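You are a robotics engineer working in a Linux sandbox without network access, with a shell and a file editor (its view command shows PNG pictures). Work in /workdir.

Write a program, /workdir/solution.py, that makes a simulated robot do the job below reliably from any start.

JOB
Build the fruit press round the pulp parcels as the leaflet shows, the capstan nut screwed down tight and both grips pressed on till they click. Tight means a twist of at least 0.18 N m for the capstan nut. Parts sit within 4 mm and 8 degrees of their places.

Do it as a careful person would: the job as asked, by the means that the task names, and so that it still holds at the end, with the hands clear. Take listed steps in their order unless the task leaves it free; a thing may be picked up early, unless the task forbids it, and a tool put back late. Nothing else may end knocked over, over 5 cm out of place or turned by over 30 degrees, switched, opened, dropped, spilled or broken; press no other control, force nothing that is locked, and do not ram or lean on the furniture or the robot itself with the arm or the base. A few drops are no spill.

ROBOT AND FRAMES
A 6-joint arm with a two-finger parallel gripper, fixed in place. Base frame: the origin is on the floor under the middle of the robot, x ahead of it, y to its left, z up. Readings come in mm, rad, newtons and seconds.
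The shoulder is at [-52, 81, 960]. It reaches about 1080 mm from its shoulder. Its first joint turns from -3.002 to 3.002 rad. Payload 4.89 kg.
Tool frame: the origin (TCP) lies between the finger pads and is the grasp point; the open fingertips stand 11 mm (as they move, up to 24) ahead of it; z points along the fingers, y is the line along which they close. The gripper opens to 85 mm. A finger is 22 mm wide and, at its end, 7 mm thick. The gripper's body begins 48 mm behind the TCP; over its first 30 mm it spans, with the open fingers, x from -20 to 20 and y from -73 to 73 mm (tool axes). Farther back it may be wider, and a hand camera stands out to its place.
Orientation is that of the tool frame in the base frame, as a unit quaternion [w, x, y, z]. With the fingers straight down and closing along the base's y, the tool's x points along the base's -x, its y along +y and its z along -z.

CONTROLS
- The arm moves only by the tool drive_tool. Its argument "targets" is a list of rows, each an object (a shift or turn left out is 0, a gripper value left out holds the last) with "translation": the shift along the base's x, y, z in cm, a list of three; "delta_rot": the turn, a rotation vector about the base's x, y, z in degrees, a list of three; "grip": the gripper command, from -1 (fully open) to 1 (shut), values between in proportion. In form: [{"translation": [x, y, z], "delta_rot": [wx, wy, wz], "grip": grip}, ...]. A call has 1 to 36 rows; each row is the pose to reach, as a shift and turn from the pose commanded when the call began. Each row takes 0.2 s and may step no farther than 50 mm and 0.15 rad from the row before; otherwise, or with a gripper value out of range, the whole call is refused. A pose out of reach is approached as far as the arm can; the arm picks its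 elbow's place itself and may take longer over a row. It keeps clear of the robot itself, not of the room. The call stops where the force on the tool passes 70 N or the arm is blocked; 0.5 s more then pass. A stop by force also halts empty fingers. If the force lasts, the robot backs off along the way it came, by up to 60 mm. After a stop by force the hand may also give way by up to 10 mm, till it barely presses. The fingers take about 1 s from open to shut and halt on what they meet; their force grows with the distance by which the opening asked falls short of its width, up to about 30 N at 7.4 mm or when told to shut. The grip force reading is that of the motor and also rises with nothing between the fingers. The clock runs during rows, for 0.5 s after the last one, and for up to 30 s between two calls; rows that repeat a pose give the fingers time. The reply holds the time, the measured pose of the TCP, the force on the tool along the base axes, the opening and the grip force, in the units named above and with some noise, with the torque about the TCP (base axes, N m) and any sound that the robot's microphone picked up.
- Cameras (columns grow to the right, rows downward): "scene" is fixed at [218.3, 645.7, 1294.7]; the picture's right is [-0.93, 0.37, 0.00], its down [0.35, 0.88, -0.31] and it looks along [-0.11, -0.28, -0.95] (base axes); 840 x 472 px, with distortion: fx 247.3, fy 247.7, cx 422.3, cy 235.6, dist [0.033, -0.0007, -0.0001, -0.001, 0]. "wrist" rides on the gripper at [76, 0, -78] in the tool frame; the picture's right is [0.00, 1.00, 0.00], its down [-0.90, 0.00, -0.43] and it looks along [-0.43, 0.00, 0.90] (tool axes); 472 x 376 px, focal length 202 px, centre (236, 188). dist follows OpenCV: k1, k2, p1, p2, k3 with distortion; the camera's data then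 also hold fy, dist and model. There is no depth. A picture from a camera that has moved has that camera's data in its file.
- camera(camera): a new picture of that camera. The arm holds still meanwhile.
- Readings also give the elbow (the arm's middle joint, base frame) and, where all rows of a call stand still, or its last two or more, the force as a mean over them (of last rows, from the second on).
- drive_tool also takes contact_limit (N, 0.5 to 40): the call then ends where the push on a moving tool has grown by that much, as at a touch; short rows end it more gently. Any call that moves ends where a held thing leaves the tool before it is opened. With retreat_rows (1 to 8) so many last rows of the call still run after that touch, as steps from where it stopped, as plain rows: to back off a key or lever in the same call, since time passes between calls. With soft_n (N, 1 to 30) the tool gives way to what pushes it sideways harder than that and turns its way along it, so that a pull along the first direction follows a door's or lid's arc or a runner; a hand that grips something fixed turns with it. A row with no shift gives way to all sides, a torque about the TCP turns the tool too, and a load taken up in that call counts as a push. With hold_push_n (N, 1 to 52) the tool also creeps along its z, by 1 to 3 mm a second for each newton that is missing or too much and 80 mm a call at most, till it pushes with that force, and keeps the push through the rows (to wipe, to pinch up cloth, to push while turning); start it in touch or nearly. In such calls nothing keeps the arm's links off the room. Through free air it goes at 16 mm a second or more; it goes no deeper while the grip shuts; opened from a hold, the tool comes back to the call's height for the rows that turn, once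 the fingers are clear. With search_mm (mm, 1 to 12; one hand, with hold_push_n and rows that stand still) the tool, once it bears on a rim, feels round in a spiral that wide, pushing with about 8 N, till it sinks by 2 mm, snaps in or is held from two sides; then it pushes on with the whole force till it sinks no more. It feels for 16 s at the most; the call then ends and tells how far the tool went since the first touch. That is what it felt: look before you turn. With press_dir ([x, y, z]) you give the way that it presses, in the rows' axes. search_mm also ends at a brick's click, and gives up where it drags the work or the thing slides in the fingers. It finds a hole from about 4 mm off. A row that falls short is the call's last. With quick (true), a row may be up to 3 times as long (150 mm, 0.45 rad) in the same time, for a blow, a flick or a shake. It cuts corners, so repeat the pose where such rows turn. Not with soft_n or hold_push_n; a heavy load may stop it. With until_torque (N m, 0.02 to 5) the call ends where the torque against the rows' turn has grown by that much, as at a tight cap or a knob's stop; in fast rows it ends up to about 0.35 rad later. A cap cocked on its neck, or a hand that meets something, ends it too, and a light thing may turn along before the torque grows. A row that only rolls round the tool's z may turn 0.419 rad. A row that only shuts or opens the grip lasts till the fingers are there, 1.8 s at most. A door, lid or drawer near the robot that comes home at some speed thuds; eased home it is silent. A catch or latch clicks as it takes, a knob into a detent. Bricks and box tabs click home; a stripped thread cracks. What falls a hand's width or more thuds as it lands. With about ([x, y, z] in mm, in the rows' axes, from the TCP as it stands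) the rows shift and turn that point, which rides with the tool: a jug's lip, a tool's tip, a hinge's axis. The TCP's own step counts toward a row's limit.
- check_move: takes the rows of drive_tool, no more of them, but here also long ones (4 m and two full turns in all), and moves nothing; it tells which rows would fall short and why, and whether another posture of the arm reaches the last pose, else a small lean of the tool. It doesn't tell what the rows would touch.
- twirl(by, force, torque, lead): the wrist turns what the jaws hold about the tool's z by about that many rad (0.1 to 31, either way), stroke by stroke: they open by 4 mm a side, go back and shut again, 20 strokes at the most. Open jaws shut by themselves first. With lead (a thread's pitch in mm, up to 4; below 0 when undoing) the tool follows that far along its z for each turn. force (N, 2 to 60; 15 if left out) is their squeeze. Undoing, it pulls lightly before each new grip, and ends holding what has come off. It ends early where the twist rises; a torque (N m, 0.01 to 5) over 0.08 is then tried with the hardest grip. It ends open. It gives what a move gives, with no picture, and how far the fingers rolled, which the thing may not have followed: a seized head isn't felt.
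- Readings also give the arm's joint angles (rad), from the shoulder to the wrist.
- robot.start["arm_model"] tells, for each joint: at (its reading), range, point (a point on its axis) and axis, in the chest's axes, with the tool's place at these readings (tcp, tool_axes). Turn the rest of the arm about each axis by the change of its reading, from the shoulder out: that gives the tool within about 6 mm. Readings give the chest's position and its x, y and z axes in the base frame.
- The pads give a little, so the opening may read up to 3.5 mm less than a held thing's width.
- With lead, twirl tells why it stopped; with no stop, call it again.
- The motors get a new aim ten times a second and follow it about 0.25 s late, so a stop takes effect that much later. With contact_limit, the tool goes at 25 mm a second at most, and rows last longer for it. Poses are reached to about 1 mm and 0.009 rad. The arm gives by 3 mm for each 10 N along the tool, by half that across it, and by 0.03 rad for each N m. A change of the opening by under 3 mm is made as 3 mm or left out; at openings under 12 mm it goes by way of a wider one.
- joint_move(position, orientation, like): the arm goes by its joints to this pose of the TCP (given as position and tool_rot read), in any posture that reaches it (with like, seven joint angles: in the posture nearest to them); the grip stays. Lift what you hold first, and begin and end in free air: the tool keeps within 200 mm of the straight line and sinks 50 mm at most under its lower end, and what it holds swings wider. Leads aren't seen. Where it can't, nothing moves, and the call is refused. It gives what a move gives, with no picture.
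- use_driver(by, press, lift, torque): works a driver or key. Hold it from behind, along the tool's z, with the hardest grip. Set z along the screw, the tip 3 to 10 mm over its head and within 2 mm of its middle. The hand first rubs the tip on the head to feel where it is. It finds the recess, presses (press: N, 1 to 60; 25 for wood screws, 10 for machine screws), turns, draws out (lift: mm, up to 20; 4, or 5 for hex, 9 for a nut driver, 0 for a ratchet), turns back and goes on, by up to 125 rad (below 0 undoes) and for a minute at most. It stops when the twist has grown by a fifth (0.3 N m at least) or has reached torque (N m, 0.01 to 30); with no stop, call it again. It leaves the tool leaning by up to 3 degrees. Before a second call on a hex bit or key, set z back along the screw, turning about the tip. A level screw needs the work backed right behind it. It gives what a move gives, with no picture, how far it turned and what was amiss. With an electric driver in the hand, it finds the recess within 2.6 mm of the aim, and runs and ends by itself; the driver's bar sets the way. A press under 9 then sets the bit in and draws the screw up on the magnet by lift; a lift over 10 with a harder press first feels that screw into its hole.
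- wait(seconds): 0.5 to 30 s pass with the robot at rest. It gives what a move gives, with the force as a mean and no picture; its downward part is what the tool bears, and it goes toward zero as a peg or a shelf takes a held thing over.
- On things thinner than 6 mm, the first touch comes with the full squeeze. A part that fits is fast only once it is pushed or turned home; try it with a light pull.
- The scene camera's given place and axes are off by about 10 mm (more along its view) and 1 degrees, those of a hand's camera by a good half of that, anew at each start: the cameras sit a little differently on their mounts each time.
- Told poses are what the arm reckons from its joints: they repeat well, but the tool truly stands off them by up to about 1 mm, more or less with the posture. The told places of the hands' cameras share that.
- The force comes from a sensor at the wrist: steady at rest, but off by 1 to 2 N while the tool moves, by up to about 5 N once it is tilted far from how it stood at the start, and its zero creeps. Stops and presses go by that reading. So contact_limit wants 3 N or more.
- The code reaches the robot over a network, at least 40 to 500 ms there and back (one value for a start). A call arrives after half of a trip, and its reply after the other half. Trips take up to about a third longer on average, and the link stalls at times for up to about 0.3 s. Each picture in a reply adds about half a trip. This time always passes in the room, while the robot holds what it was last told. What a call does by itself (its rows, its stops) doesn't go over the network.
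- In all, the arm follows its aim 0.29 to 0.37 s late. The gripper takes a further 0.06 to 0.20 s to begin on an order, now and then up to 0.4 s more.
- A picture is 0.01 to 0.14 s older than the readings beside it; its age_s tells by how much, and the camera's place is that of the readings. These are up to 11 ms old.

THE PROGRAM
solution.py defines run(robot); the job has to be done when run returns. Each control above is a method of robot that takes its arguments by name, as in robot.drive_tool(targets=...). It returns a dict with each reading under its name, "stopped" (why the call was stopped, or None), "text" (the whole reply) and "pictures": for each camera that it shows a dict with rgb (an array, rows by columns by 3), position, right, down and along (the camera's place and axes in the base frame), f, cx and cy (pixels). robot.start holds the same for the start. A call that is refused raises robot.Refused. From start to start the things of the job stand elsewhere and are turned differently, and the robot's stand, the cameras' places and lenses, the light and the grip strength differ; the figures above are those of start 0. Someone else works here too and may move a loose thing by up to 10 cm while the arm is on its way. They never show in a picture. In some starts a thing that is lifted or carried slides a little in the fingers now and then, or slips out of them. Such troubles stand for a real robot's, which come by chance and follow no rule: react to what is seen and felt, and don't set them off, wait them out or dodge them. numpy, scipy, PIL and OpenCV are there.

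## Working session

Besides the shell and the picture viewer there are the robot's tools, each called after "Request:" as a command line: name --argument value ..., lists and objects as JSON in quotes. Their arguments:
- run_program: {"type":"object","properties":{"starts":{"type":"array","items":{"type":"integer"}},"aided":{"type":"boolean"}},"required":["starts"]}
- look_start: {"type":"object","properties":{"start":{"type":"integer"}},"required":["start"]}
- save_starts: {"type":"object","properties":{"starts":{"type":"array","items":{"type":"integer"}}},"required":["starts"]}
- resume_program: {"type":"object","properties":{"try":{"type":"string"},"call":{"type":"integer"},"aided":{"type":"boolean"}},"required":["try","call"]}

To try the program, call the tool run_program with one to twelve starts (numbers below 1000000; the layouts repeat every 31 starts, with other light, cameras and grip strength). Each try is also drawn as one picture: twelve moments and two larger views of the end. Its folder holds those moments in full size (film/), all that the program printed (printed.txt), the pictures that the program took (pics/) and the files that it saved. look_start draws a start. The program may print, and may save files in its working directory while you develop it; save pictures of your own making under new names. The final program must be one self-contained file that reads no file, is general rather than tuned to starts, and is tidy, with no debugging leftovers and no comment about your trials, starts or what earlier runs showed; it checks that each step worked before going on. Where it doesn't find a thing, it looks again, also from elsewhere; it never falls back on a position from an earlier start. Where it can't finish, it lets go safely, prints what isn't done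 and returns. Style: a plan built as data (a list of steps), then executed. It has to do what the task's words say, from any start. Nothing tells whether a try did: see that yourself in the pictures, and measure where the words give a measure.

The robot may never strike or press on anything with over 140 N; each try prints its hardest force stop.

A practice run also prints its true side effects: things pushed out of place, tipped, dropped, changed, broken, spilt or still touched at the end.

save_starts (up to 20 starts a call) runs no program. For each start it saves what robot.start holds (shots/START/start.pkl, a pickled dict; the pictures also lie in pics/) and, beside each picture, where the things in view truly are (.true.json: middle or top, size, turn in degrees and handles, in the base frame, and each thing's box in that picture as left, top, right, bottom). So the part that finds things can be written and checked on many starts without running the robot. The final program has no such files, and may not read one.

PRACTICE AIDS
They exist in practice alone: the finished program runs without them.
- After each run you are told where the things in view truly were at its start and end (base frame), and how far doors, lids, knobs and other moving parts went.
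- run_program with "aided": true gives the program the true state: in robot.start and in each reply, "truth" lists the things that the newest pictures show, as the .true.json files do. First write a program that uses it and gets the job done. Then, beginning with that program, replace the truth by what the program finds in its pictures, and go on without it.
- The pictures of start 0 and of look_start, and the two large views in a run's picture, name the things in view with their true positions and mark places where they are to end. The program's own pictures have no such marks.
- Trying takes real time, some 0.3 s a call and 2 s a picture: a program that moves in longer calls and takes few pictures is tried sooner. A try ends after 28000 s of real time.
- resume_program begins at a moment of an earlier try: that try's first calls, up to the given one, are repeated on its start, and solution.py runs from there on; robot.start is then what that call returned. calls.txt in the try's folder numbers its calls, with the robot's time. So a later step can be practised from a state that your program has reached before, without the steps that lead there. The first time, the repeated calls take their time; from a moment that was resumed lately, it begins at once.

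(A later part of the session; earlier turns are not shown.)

View /workdir/v/t.png

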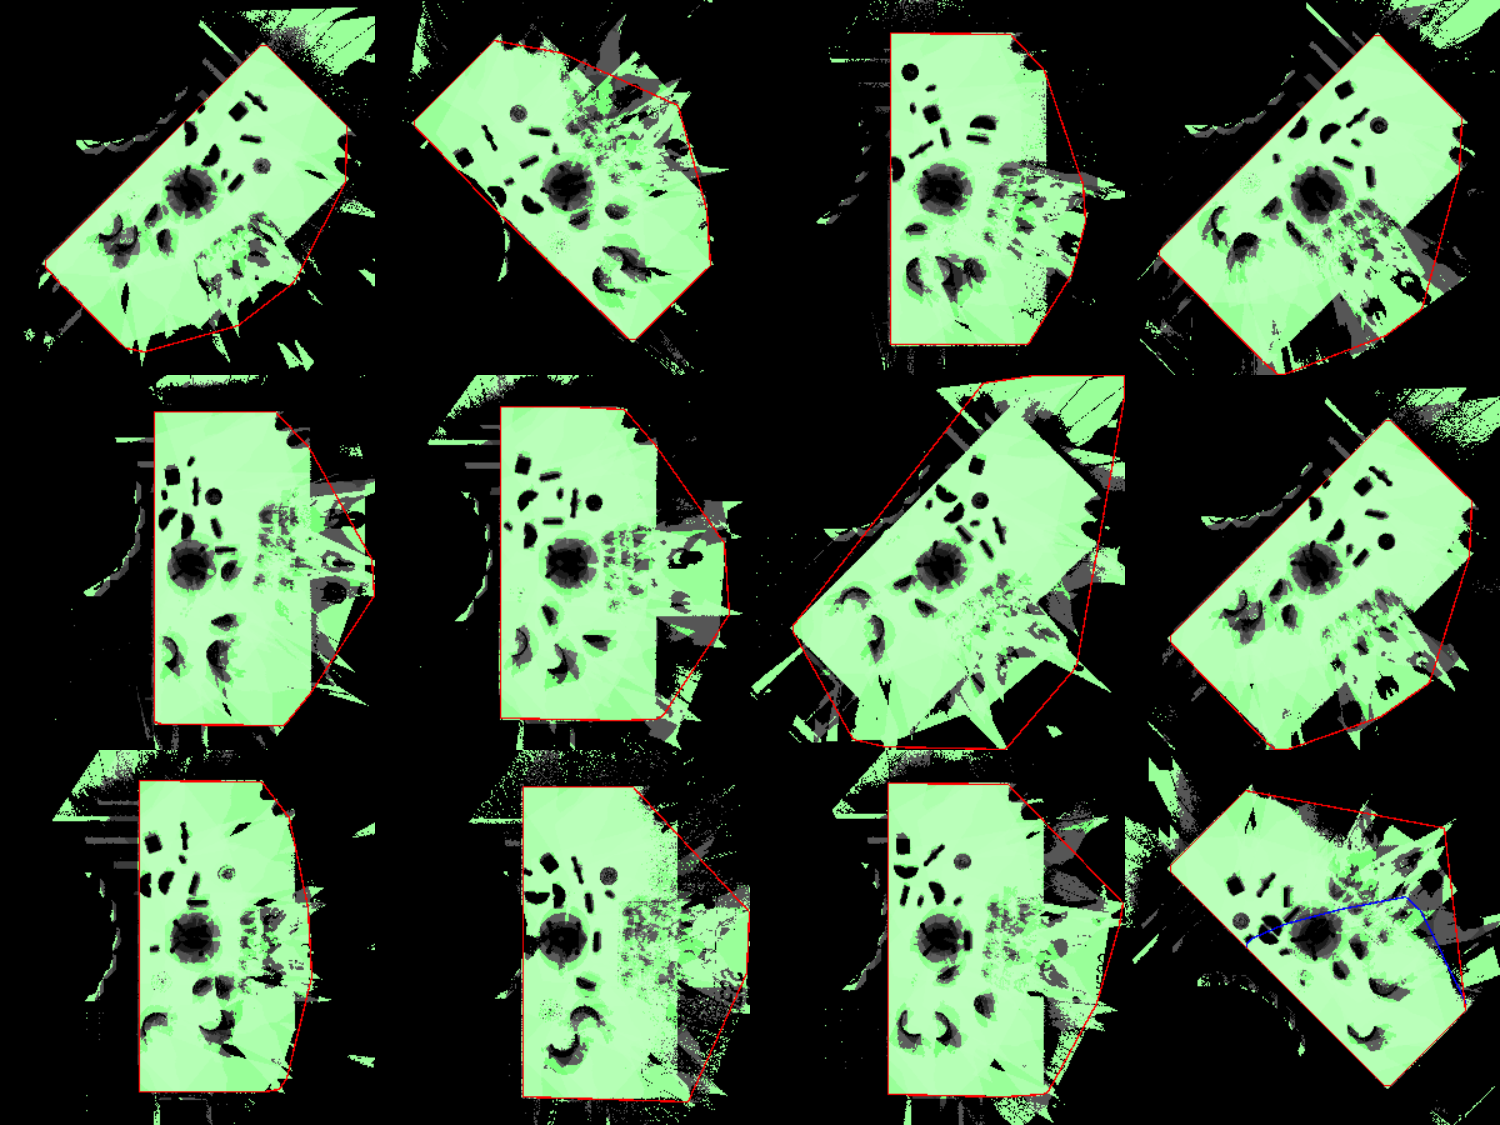

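```bash
cd /workdir; grep -n -A16 "^Seat\|^SEATS" src/b_parts.py | head -40; grep -n "grip" src/b_parts.py; cat v/stats6.py; cat v/f.sh; cat src/z_debug.py
```

```text
158:Seat = namedtuple("Seat", "carrier places stations entered")
159:SEATS = {
160-    "disc": Seat("pan", [shift(z=FLOOR)], [(0, 163), (0, 0)], 8.0),
161-    "parcel": Seat("pan", both_sides(shift(0, 35.3, FLOOR + 3.5)), [(5, 66), (2, 7), (0, 0)], 6.0),
162-    "half": Seat("pan", both_sides(shift(0, 40, FLOOR)), [(3, 93), (1.5, 14), (0.6, 0)], 2.5),
163-    "staple": Seat("half", both_sides(shift(EYE_X, 0, FLOOR + EYE_TOP - PRONG) @ turn(z=np.pi / 2)), [(0, 36), (0, 0)], 9.0),
164-    "board": Seat("half", both_sides(shift(0, 29.5, 117.6)), [(9, 32), (0, 29), (0, 0)], 4.0),
165-    "block": Seat("board", both_sides(shift(24, 0, 147.4) @ turn(z=np.pi / 2)), [(1, 30), (0, 0)], 3.5),
166-    "plate": Seat("pan", [shift(z=171.7)], [(0, 48), (0, 0)], 6.0),
167-    "nut": Seat("pan", [shift(z=189.9)], [(0, 30), (0, 0)], 15.5),
168-    "grip": Seat("nut", both_sides(shift(PIN_X, 0, ARM_TOP)), [(0, 22), (0, 0)], 5.0),
169-}
79:    "grip": Shape([lathe([(9.6, 0), (10.55, 14), (11.7, 30.5), (11.4, 36), (9.55, 41.3)], count=25)], crease=40, step=1.0),
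89:SYMMETRY = {"disc": ROUND, "plate": ROUND, "grip": ROUND, "block": 2, "staple": 2, "nut": 2, "rack": 2, "holder": 2}
91:LYING = {"grip": shift(0, 21, 9.6) @ turn(x=86.1 * DEG)}
98:              "grip": [inverse(LYING["grip"]) @ turn(z=np.pi) @ LYING["grip"]]}
116:    "grip": [((0.46, 0.38, 0.0), (0.12, 0.17, 0.2))],
168:    "grip": Seat("nut", both_sides(shift(PIN_X, 0, ARM_TOP)), [(0, 22), (0, 0)], 5.0),
from env import *
import re,collections
tot=collections.defaultdict(list)
for f in sorted(sum([glob.glob('/workdir/runs/%s_*/log.txt'%t) for t in sys.argv[1:]],[])):
    tag=f.split('/')[-2];L=open(f).read().split('\n');M=metas(tag)
    for i,l in enumerate(L):
        m=re.search(r'\[(\d+) .* move grip .*-> press tilt (\d+)',l)
        if not m: continue
        seg=[]
        for k in L[i+1:]:
            seg.append(k)
            if ' lowered ' in k or '!!!!!' in k: break
        if '!!!!!' in seg[-1]: continue
        P=[int(k[1:].split()[0]) for k in seg if '] press ' in k];c=max(n for n in M if n<=P[0]);T=M[c]['tool']
        el=np.degrees(np.arcsin(-(T@SIGHT)[2,2]))
        tot[int(round(el/10)*10)].append(len(P)>1)
for k in sorted(tot): print('sight below level by',k,'misses',sum(tot[k]),'of',len(tot[k]))
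f () 
{ 
    ./lg $1 | grep -v ' {} z.*[0-9] $\| wait' | awk -F'[][ ]' -v a=$2 -v b=$3 '$2>=a && $2<=b' | cut -c1-200
}


# ---- practice only
import os, pickle, sys, time
np.set_printoptions(suppress=True, linewidth=200, precision=1)
_D = dict(n=0, calls=0, robot=None, log=None, clock=0, truth=None, step=0, job=None)
def _log(*a):
    if _D['log'] is None: _D['log'] = open('log.txt', 'w')
    print('[%d %.0fs]' % (_D['calls'], _D['clock']), *a, file=_D['log'], flush=True)
class _R:
    def __init__(s, r): s.r = r; s.start = r.start; s.Refused = r.Refused
    def __getattr__(s, name):
        def call(**k):
            o = getattr(s.r, name)(**k); _D['calls'] += 1; _D['clock'] = o.get('clock', _D['clock'])
            _D['F'] = o['wrist_force'][2] if 'wrist_force' in o else _D.get('F')
            if o.get('truth'): _D['truth'] = o['truth']
            if name == 'camera': _PICS.append(burnt_out(o['pictures'][k['camera']]))
            known = ('clock', 'position', 'tool_rot', 'wrist_force', 'ft_torque', 'opening', 'grasp_force', 'joint', 'elbow', 'chest', 'truth', 'taken')
            extra = [l for l in o['text'].split('\n') if not l.startswith(known)]
            if name != 'camera' and (extra or o['stopped'] or name != 'drive_tool' or len(k) > 1 or len(k['targets']) == 1):
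                _log(' ', name, {a: b for a, b in k.items() if a != 'targets'}, 'z', o.get('position', [0] * 3)[2] if 'left the tool' not in o['text'] else o['position'], 'F', o.get('wrist_force'), 'T', o.get('ft_torque'), 'op', o.get('opening'), o.get('grasp_force'), '|'.join(extra)[:260].replace("the commanded pose now lies on the row's line as far as the tool got", ''))
            return o
        return call
def _draw(entries, tag):
    ims = []
    for v in list({id(e[0]): e[0] for e in entries}.values())[:1]:
        im = cv2.resize(v.rgb[..., ::-1], None, fx=2, fy=2, interpolation=cv2.INTER_CUBIC)
        for w, cam, S, T, others in entries:
            if w is v:
                for q in v.project(apply(T, S.points[v.visible(S, T, others)])) * 2 + .5: im[int(q[1]):int(q[1]) + 2, int(q[0]):int(q[0]) + 2] = (0, 255, 0)
        ims.append(im)
    os.makedirs('dbg', exist_ok=True); cv2.imwrite('dbg/%03d_%s.jpg' % (_D['calls'], tag), ims[0], [1, 92])
_fit = fit_edges
def fit_edges(scene, spread, reaches):
    x, a, n = _fit(scene, spread, reaches); _D['last'] = (scene, x, a, n); _D['best'] = max(_D.get('best', 0), a); _D['fits'] = _D.get('fits', 0) + 1; return x, a, n
def _six(T): return '%s %s' % (T[:3, 3].round(1), (rotvec(T) / DEG).round(1))
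def _wrap(cls, name, after):
    f = getattr(cls, name)
    def g(*a, **k):
        pre = after(None, None, *a, **k); r = f(*a, **k); after(r, [pre], *a, **k); return r
    setattr(cls, name, g)
def _held(r, pre, s, view):
    if pre is None: _D['best'] = _D['fits'] = 0; return s.hold
    _log('held', s.held.kind, r, _six(inverse(PADS) @ s.hold @ inverse(pre[0]) @ PADS), 'ag %.2f n %d fits %d' % (_D['best'], _D['last'][3], _D['fits']), 'op', s.arm.opening, 'Fz', _D.get('F')); _draw([(view, view.camera, s.held.shape, view.tool @ s.hold, ())], 'held')
def _press(r, pre, s, view, *a):
    if pre is None: return s.axis
    sc, x, a, n = _D['last']; _log('press', (x[:4] * [1, 1, 1, 57.3]).round(1), 'ag %.2f n %d' % (a, n), 'own', (np.abs(np.r_[0, 0, 0, x[4:]].reshape(-1, 3)).max(0) * [1, 1, 57.3]).round(1)); _draw(sc(0 * x), 'press')
def _on(r, pre, s, view, thing, *a):
    if pre is None: return thing.pose
    _log('onpress', thing.kind, 'ag %.2f n %d' % (r, _D['last'][3]), _six(inverse(s.axis) @ thing.pose), 'moved', (thing.pose - pre[0])[:3, 3].round(1)); _draw([(view, view.camera, thing.shape, thing.pose, screens(s.things(thing)))], 'on')
_wrap(Scene, 'refit_on_press', _on)
def _init(s, *a): Exception.__init__(s, *a); _log('!!!!!', type(s).__name__, *a)
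Trouble.__init__ = _init
def _low(r, pre, s, place):
    if pre is None: return inverse(s.scene.axis) @ place
    _log('lowered', s.scene.held.kind, (s.arm.tool @ s.scene.hold - s.scene.frame(SEATS[s.scene.held.kind].carrier) @ r)[:3, 3].round(1))
_wrap(Job, 'lower_into', _low)
def _re(r, pre, s, view, thing):
    if pre is None: return thing.pose
    _log('recheck', thing.kind, r, _six(inverse(pre[0]) @ thing.pose), 'ag %.2f' % refine([view], thing.kind, thing.pose, (1, 1, .1, .01), (1.5,))[1], 'at', thing.middle.round()); _draw([(view, view.camera, thing.shape, thing.pose, ())], 'recheck')
def _mv(r, pre, s, kind):
    if pre is None: return time.process_time()
    m = r; T = m.source @ m.grasp
    more = 'w %.0f back %s%s -> %s tilt %.0f lean %.0f' % (m.width, m.back.round(), '' if m.out is m.back else ' out %s' % m.out.round(), 'press' if s.scene.over_press(m.target[:3, 3]) else m.target[:3, 3].round(), np.arccos(-(m.target @ m.grasp)[2, 2]) / DEG, Thing(m.thing.kind, m.target).lean / DEG)
    _log('move', m.thing.kind, 'lean %.0f cost %.1f tilt %.0f cam %s' % (m.thing.lean / DEG, m.cost, np.arccos(-T[2, 2]) / DEG, 'low' if T[2, 0] < 1e-6 else 'high'), more, 'at', m.thing.middle.round(), 'r %.0f cpu %.1f' % (distance_out(m.thing.middle), time.process_time() - pre[0]))
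def _stock(r, pre, s, *a):
    if pre is None: return time.process_time()
    _log('pan', _six(s.axis), 'mount', _six(s.arm.mount_error), 'stock', *['%s %.2f' % (t.kind, t.score) for t in s.loose + s.obstacles], 'cpu %.0f' % (time.process_time() - pre[0]))
def _say(name):
    def f(r, pre, s, *a, **k):
        if pre is not None: _log(name, *[x for x in a if isinstance(x, (str, float, int))], '->', r if isinstance(r, (bool, float, int, type(None), np.bool_)) else '')
    return f
_wrap(Scene, 'refit_held', _held); _wrap(Scene, 'refit_press', _press); _wrap(Scene, 'recheck', _re); _wrap(Job, 'choose_move', _mv); _wrap(Scene, 'take_stock', _stock)
for _c, _n in ((Scene, 'seek'), (Scene, 'follow_press'), (Job, 'put_back'), (Job, 'recover'), (Job, 'put_down'), (Job, 'sits_right')): _wrap(_c, _n, _say(_n))
def _ff(r, pre, s, views, kind, *a):
    if pre is None: return time.process_time()
    _log('fallen', kind, 'score %.2f lean %.0f bottom %.1f at' % (r.score, r.lean / DEG, r.bottom - s.table), r.middle.round(), 'up', r.pose[2, :3].round(1), 'cpu %.0f' % (time.process_time() - pre[0]))
    if r.score: _draw([(v, v.camera, r.shape, r.pose, ()) for v in views], 'fallen')
_wrap(Finder, 'find_fallen', _ff)
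_look = Arm.look; _VM = {}
_PICS = []
def _look2(s):
    _PICS.clear(); v = _look(s); sc = _D['job'].scene if _D['job'] else None
    for _n in range(_D['calls'] - len(_PICS), _D['calls']): _VM[_n + 1] = dict(skip=True)
    _c = _D['calls'] - len(_PICS) + 1 + int(np.argmin(_PICS)); _PICS.clear()
    _VM[_c] = dict(tool=v.tool, opening=v.opening, hold=sc and sc.hold, held=sc and sc.held and sc.held.kind, things=sc and {k: [(t.kind, t.pose) for t in getattr(sc, k)] for k in ('press', 'loose', 'obstacles')})
    pickle.dump(_VM, open('views.pkl', 'wb')); return v
Arm.look = _look2
def _state(job):
    s = job.scene; f = lambda L: [(t.kind, t.pose) for t in L]
    return dict(places=[t.place for t in s.press], press=f(s.press), loose=f(s.loose), obstacles=f(s.obstacles), area=s.area, footprint=s.footprint, table=s.finder.table, tint=s.finder.tint, top=s.finder.top, mounts=job.arm.mounts, err=job.arm.mount_error, aim=job.arm.aim)
def _restore(job, d):
    s = job.scene; s.area, s.footprint, s.finder = d['area'], d['footprint'], Finder(d['table'], d['tint'])
    s.finder.top = d['top']
    for k in ('press', 'loose', 'obstacles'): setattr(s, k, [Thing(*t) for t in d[k]])
    for t, p in zip(s.press, d.get('places', ())): t.place = p
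    job.arm.mounts, job.arm.mount_error, job.arm.aim, job.arm.doubt = d['mounts'], d['err'], d['aim'], .2
_run = run
def run(robot):
    global PLAN
    R = _R(robot); t0 = time.time(); first = 0
    def stepper(i, name, action):
        def f(job, *a):
            _D['job'] = job; _D['stepname'] = name
            if RESUME and i == RESUME['step'] and not job.scene.press: _restore(job, RESUME)
            _log('=====', i, name, 'real %.0f cpu %.0f' % (time.time() - t0, time.process_time())); action(job, *a)
            R.wait(seconds=0.5); os.makedirs('state', exist_ok=True); pickle.dump(dict(_state(job), step=i + 1, call=_D['calls']), open('state/%02d.pkl' % (i + 1), 'wb'))
        return f
    PLAN = [(n, stepper(i, n, f), *a) for i, (n, f, *a) in enumerate(PLAN)][RESUME['step'] if RESUME else 0:STOP]
    if RESUME:
        _D['calls'] = RESUME['call']; R.start = dict(robot.start, pictures=robot.camera(camera='wrist')['pictures']); _D['calls'] += 1
    _run(R); _log('end real %.0f cpu %.0f' % (time.time() - t0, time.process_time()))
```

```bash
cd /workdir; ls runs | grep ^040; awk '/first grip pressed on/{p=1} p' runs/040_start132/log.txt | cut -c1-200 | head -70
```

```text
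040_start132
040_start133
040_start136
040_start138
040_start139
040_start143
040_start148
040_start150
040_start154
040_start155
040_start158
040_start160
[294 770s] ===== 14 first grip pressed on real 935 cpu 60
[294 770s] move grip lean 0 cost 2.5 tilt 28 cam high w 23 back [0. 0. 0.] -> press tilt 58 lean 86 at [731. 517. 751.] r 847 cpu 0.3
[296 775s] recheck grip True [ 0.4 -0.1 -0.5] [-0.   0.7  0. ] ag 0.75 at [731. 516. 751.]
[297 777s]   drive_tool {} z 802.1 F [0.1, 0.1, 0.1] T [-0.01, 0.05, 0.0] op 38.2 0.1 
[298 780s]   drive_tool {'contact_limit': 6.0} z 769.2 F [-0.7, 0.2, 0.2] T [-0.02, -0.05, 0.02] op 38.2 0.0 
[299 781s]   drive_tool {} z 769.2 F [-0.9, 0.5, 0.2] T [-0.06, -0.08, 0.02] op 23.8 34.0 mean force: [-0.78, 0.29, 0.23]
[300 783s]   drive_tool {'contact_limit': 18.0} z 794.2 F [-0.7, 0.7, -0.6] T [-0.12, -0.09, -0.02] op 23.8 33.9 
[301 783s] held grip True [ 0.3 -0.2  0.5] [-0.2 -0.  -0.6] ag 0.91 n 103 fits 2 op 23.8 Fz -0.6
[303 790s] held grip True [-0.1 -0.1  0. ] [ 0.  -0.   0.4] ag 0.85 n 101 fits 2 op 23.8 Fz -1.6
[303 790s] press [ 0.3 -0.6 -0.2 -0.2] ag 0.74 n 722 own [0.8 0.4 0.5]
[304 792s]   drive_tool {} z 999.2 F [-3.4, -1.5, -1.3] T [0.27, -0.35, -0.1] op 23.8 34.0 
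[305 796s]   drive_tool {'contact_limit': 6.0} z 978.2 F [-3.4, -1.7, 0.0] T [0.33, -0.39, -0.08] op 23.8 34.0 stopped in row 15: the force on the tool changed by as much as was asked; the commanded p
[305 796s] lowered grip [0.3 0.5 1.6]
[306 797s]   drive_tool {} z 978.3 F [-3.4, -2.0, -0.6] T [0.26, -0.3, -0.07] op 32.0 0.0 mean force: [-3.39, -1.94, -0.66]
[308 800s]   drive_tool {} z 1038.9 F [-3.1, -1.6, -2.1] T [0.35, -0.39, -0.1] op 32.0 0.0 
[310 803s] press [-0.3  0.2  0.1  0.1] ag 0.80 n 2695 own [0.7 0.4 0.6]
[310 803s] onpress grip ag 0.90 n 179 [-39.8  38.1 201.2] [  -0.    -0.  -179.6] moved [-0.2 -0.4  0.6]
[311 806s]   drive_tool {} z 1026.2 F [0.5, 0.6, 0.3] T [-0.09, 0.09, 0.01] op 0.0 27.5 mean force: [0.43, 0.64, 0.12]
[312 807s]   drive_tool {} z 1016.1 F [0.3, 1.1, 0.5] T [-0.16, 0.07, 0.02] op 0.0 27.5 
[313 809s]   drive_tool {'contact_limit': 6.0} z 1006.8 F [0.4, 1.2, 1.5] T [-0.15, 0.06, 0.02] op 0.0 23.5 stopped in row 8: the force on the tool changed by as much as was asked; the commanded pose 
[314 811s]   drive_tool {'hold_push_n': 14, 'press_dir': [0, 0, -1]} z 1006.4 F [0.1, 0.5, 14.4] T [-0.13, 0.07, 0.02] op 0.0 24.3 mean force: [0.06, 0.65, 11.17]
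[315 813s]   drive_tool {'hold_push_n': 22, 'press_dir': [0, 0, -1]} z 1005.5 F [-0.9, -0.2, 22.4] T [-0.19, 0.09, 0.02] op 0.0 23.9 mean force: [-0.56, 0.32, 19.56]|heard: snap
[317 815s]   wait {'seconds': 0.5} z 1016.7 F [0.0, 1.0, -1.4] T [-0.16, 0.02, 0.0] op 0.0 27.6 mean force: [0.01, 0.91, -1.47]
[317 815s] ===== 15 second grip pressed on real 988 cpu 63
[317 815s] move grip lean 0 cost 9.7 tilt 14 cam low w 23 back [0. 0. 0.] -> [194. 813. 749.] tilt 14 lean 0 at [780. 565. 751.] r 915 cpu 1.1
[318 818s]   drive_tool {} z 1037.1 F [1.0, 0.4, -0.3] T [-0.08, 0.16, -0.01] op 0.0 27.8 
[320 822s] recheck grip True [-0.7 -0.4  0.4] [0.  1.  0.1] ag 0.76 at [781. 565. 750.]
[321 824s]   drive_tool {} z 800.7 F [-0.8, -0.2, 0.2] T [0.05, -0.09, 0.01] op 38.6 0.0 
[322 826s]   drive_tool {'contact_limit': 6.0} z 767.5 F [-0.6, 1.0, 0.5] T [-0.13, -0.06, -0.01] op 38.2 0.0 
[323 828s]   drive_tool {} z 767.6 F [-0.8, 1.3, 0.4] T [-0.15, -0.07, -0.02] op 23.8 33.7 mean force: [-0.63, 1.08, 0.41]
[324 830s]   drive_tool {'contact_limit': 18.0} z 792.2 F [-0.2, 0.4, -0.9] T [-0.03, -0.03, -0.01] op 23.8 33.9 
[325 830s] held grip True [-0.9 -0.1 -0.7] [0.3 0.3 0.1] ag 0.81 n 143 fits 2 op 23.8 Fz -0.9
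[327 839s] held grip True [ 0.  -0.   0.1] [-0.   0.2  0. ] ag 0.91 n 144 fits 2 op 23.8 Fz -0.3
[328 840s]   drive_tool {} z 780.4 F [-0.6, 0.2, 0.3] T [-0.04, -0.06, 0.0] op 23.8 33.4 
[329 843s]   drive_tool {'contact_limit': 6.0} z 767.6 F [-0.8, 0.6, 1.3] T [-0.02, -0.11, -0.01] op 23.8 34.1 stopped in row 9: the force on the tool changed by as much as was asked; the commanded po
[330 844s]   drive_tool {} z 767.6 F [-0.9, 0.1, 0.6] T [-0.03, -0.11, 0.0] op 32.0 0.0 mean force: [-0.85, 0.14, 0.66]
[331 846s] put_down -> None
[331 846s] move grip lean 0 cost 2.9 tilt 0 cam low w 23 back [0. 0. 0.] -> press tilt 86 lean 86 at [201. 833. 750.] r 845 cpu 0.1
[332 847s]   drive_tool {} z 857.3 F [0.2, -0.1, -0.3] T [0.03, 0.04, 0.01] op 32.0 0.0 
[334 849s] recheck grip True [-3.4 -0.2 -2.3] [-0.  -1.3 -0.1] ag 0.85 at [204. 829. 750.]
[335 851s]   drive_tool {} z 798.6 F [-0.2, 0.8, 0.3] T [-0.12, 0.0, 0.02] op 38.6 0.1 
[336 853s]   drive_tool {'contact_limit': 6.0} z 765.4 F [0.4, 0.4, 0.3] T [-0.08, 0.07, 0.01] op 38.6 0.1 
[337 855s]   drive_tool {} z 765.6 F [0.4, 0.5, 0.7] T [-0.13, 0.07, 0.02] op 23.8 34.0 mean force: [0.45, 0.48, 0.47]
[338 857s]   drive_tool {'contact_limit': 18.0} z 790.9 F [0.3, 0.5, 0.4] T [-0.08, 0.06, 0.0] op 23.8 34.0 
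[339 857s] held grip True [-0.4 -0.1 -0.3] [ 0.8 -0.2  0.2] ag 0.91 n 143 fits 2 op 23.8 Fz 0.4
[341 862s] held grip True [-0.1  0.   0.1] [ 1.4 -0.   0.3] ag 0.90 n 142 fits 2 op 23.8 Fz -0.7
[341 862s] press [ 1.   1.2  0.1 -0.1] ag 0.71 n 1361 own [0.2 0.2 0.3]
[342 864s]   drive_tool {} z 990.1 F [-3.6, -2.3, -0.8] T [0.13, -0.09, -0.1] op 23.8 33.4 
[343 868s]   drive_tool {'contact_limit': 6.0} z 970.3 F [-4.2, -1.0, 0.6] T [0.2, -0.15, -0.19] op 23.8 34.0 stopped in row 17: the force on the tool changed by as much as was asked; the commanded po
[343 868s] lowered grip [0.2 0.8 2.1]
[344 870s]   drive_tool {} z 970.3 F [-4.5, -2.0, -1.3] T [0.19, -0.15, -0.22] op 32.0 0.1 mean force: [-4.47, -2.12, -0.89]
[346 873s]   drive_tool {} z 1027.6 F [-5.1, -1.8, -2.3] T [0.3, -0.25, -0.31] op 32.0 0.0 
[348 877s] press [-1.2 -0.7 -0.1  0.4] ag 0.80 n 3349 own [0.6 0.5 0.3]
[348 877s] onpress grip ag 0.85 n 179 [ 40.5 -38.5 201.8] [  -0.    -0.  -178.9] moved [-0.4 -0.3  1.3]
[349 880s]   drive_tool {} z 1026.2 F [1.0, 0.9, -0.3] T [-0.13, 0.16, 0.01] op 0.0 25.3 mean force: [1.14, 0.87, -0.29]
[350 880s]   drive_tool {} z 1016.0 F [0.7, 0.7, 0.7] T [-0.12, 0.11, 0.02] op 0.0 24.8 
[351 883s]   drive_tool {'contact_limit': 6.0} z 1006.8 F [0.6, 0.5, 1.8] T [-0.05, 0.09, 0.02] op 0.0 23.9 stopped in row 8: the force on the tool changed by as much as was asked; the commanded pose 
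[352 885s]   drive_tool {'hold_push_n': 14, 'press_dir': [0, 0, -1]} z 1006.5 F [-0.2, 0.0, 13.9] T [-0.07, 0.1, 0.03] op 0.0 23.8 mean force: [0.05, 0.18, 11.57]
[353 886s]   drive_tool {'hold_push_n': 22, 'press_dir': [0, 0, -1]} z 1005.5 F [-1.3, -1.2, 21.4] T [-0.08, 0.13, 0.01] op 0.0 24.0 mean force: [-1.38, -0.65, 19.38]|heard: snap
[355 889s]   wait {'seconds': 0.5} z 1019.0 F [0.1, 1.2, -0.5] T [-0.18, 0.02, -0.01] op 0.0 24.9 mean force: [0.29, 1.2, -0.51]
[355 889s] ===== 16 check that the nut is still tight real 1068 cpu 67
[356 890s]   drive_tool {} z 1020.6 F [0.5, 1.3, 0.0] T [-0.18, 0.08, 0.0] op 0.0 24.7 
[358 892s] press [ 0.2 -0.3 -0.1 -0.1] ag 0.72 n 3210 own [0.3 0.4 0.4]
[359 894s]   drive_tool {} z 995.0 F [0.4, 1.1, 0.6] T [-0.18, 0.05, 0.01] op 44.5 0.1 
[360 897s]   drive_tool {'contact_limit': 6.0} z 964.8 F [0.4, 0.2, 0.8] T [-0.05, 0.06, 0.02] op 44.5 0.0 
[361 898s]   drive_tool {} z 964.9 F [2.5, 0.7, 1.5] T [-0.26, 0.22, -0.01] op 28.5 33.8 mean force: [1.86, 0.71, 0.71]
[362 900s]   drive_tool {'until_torque': 0.32} z 964.9 F [1.2, 0.6, 0.4] T [0.06, 0.02, -0.15] op 28.5 34.0 stopped in row 3: the torque grew by the amount asked; the commanded pose is now the measure
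[363 901s]   drive_tool {} z 964.9 F [0.9, 0.6, 0.6] T [-0.1, 0.15, 0.01] op 37.8 0.1 mean force: [0.87, 0.56, 0.57]
[365 906s]   wait {'seconds': 0.5} z 1088.6 F [0.9, 0.5, -0.2] T [-0.07, 0.14, -0.01] op 37.8 0.0 mean force: [0.75, 0.41, -0.27]
[365 906s] end real 1087 cpu 68
```

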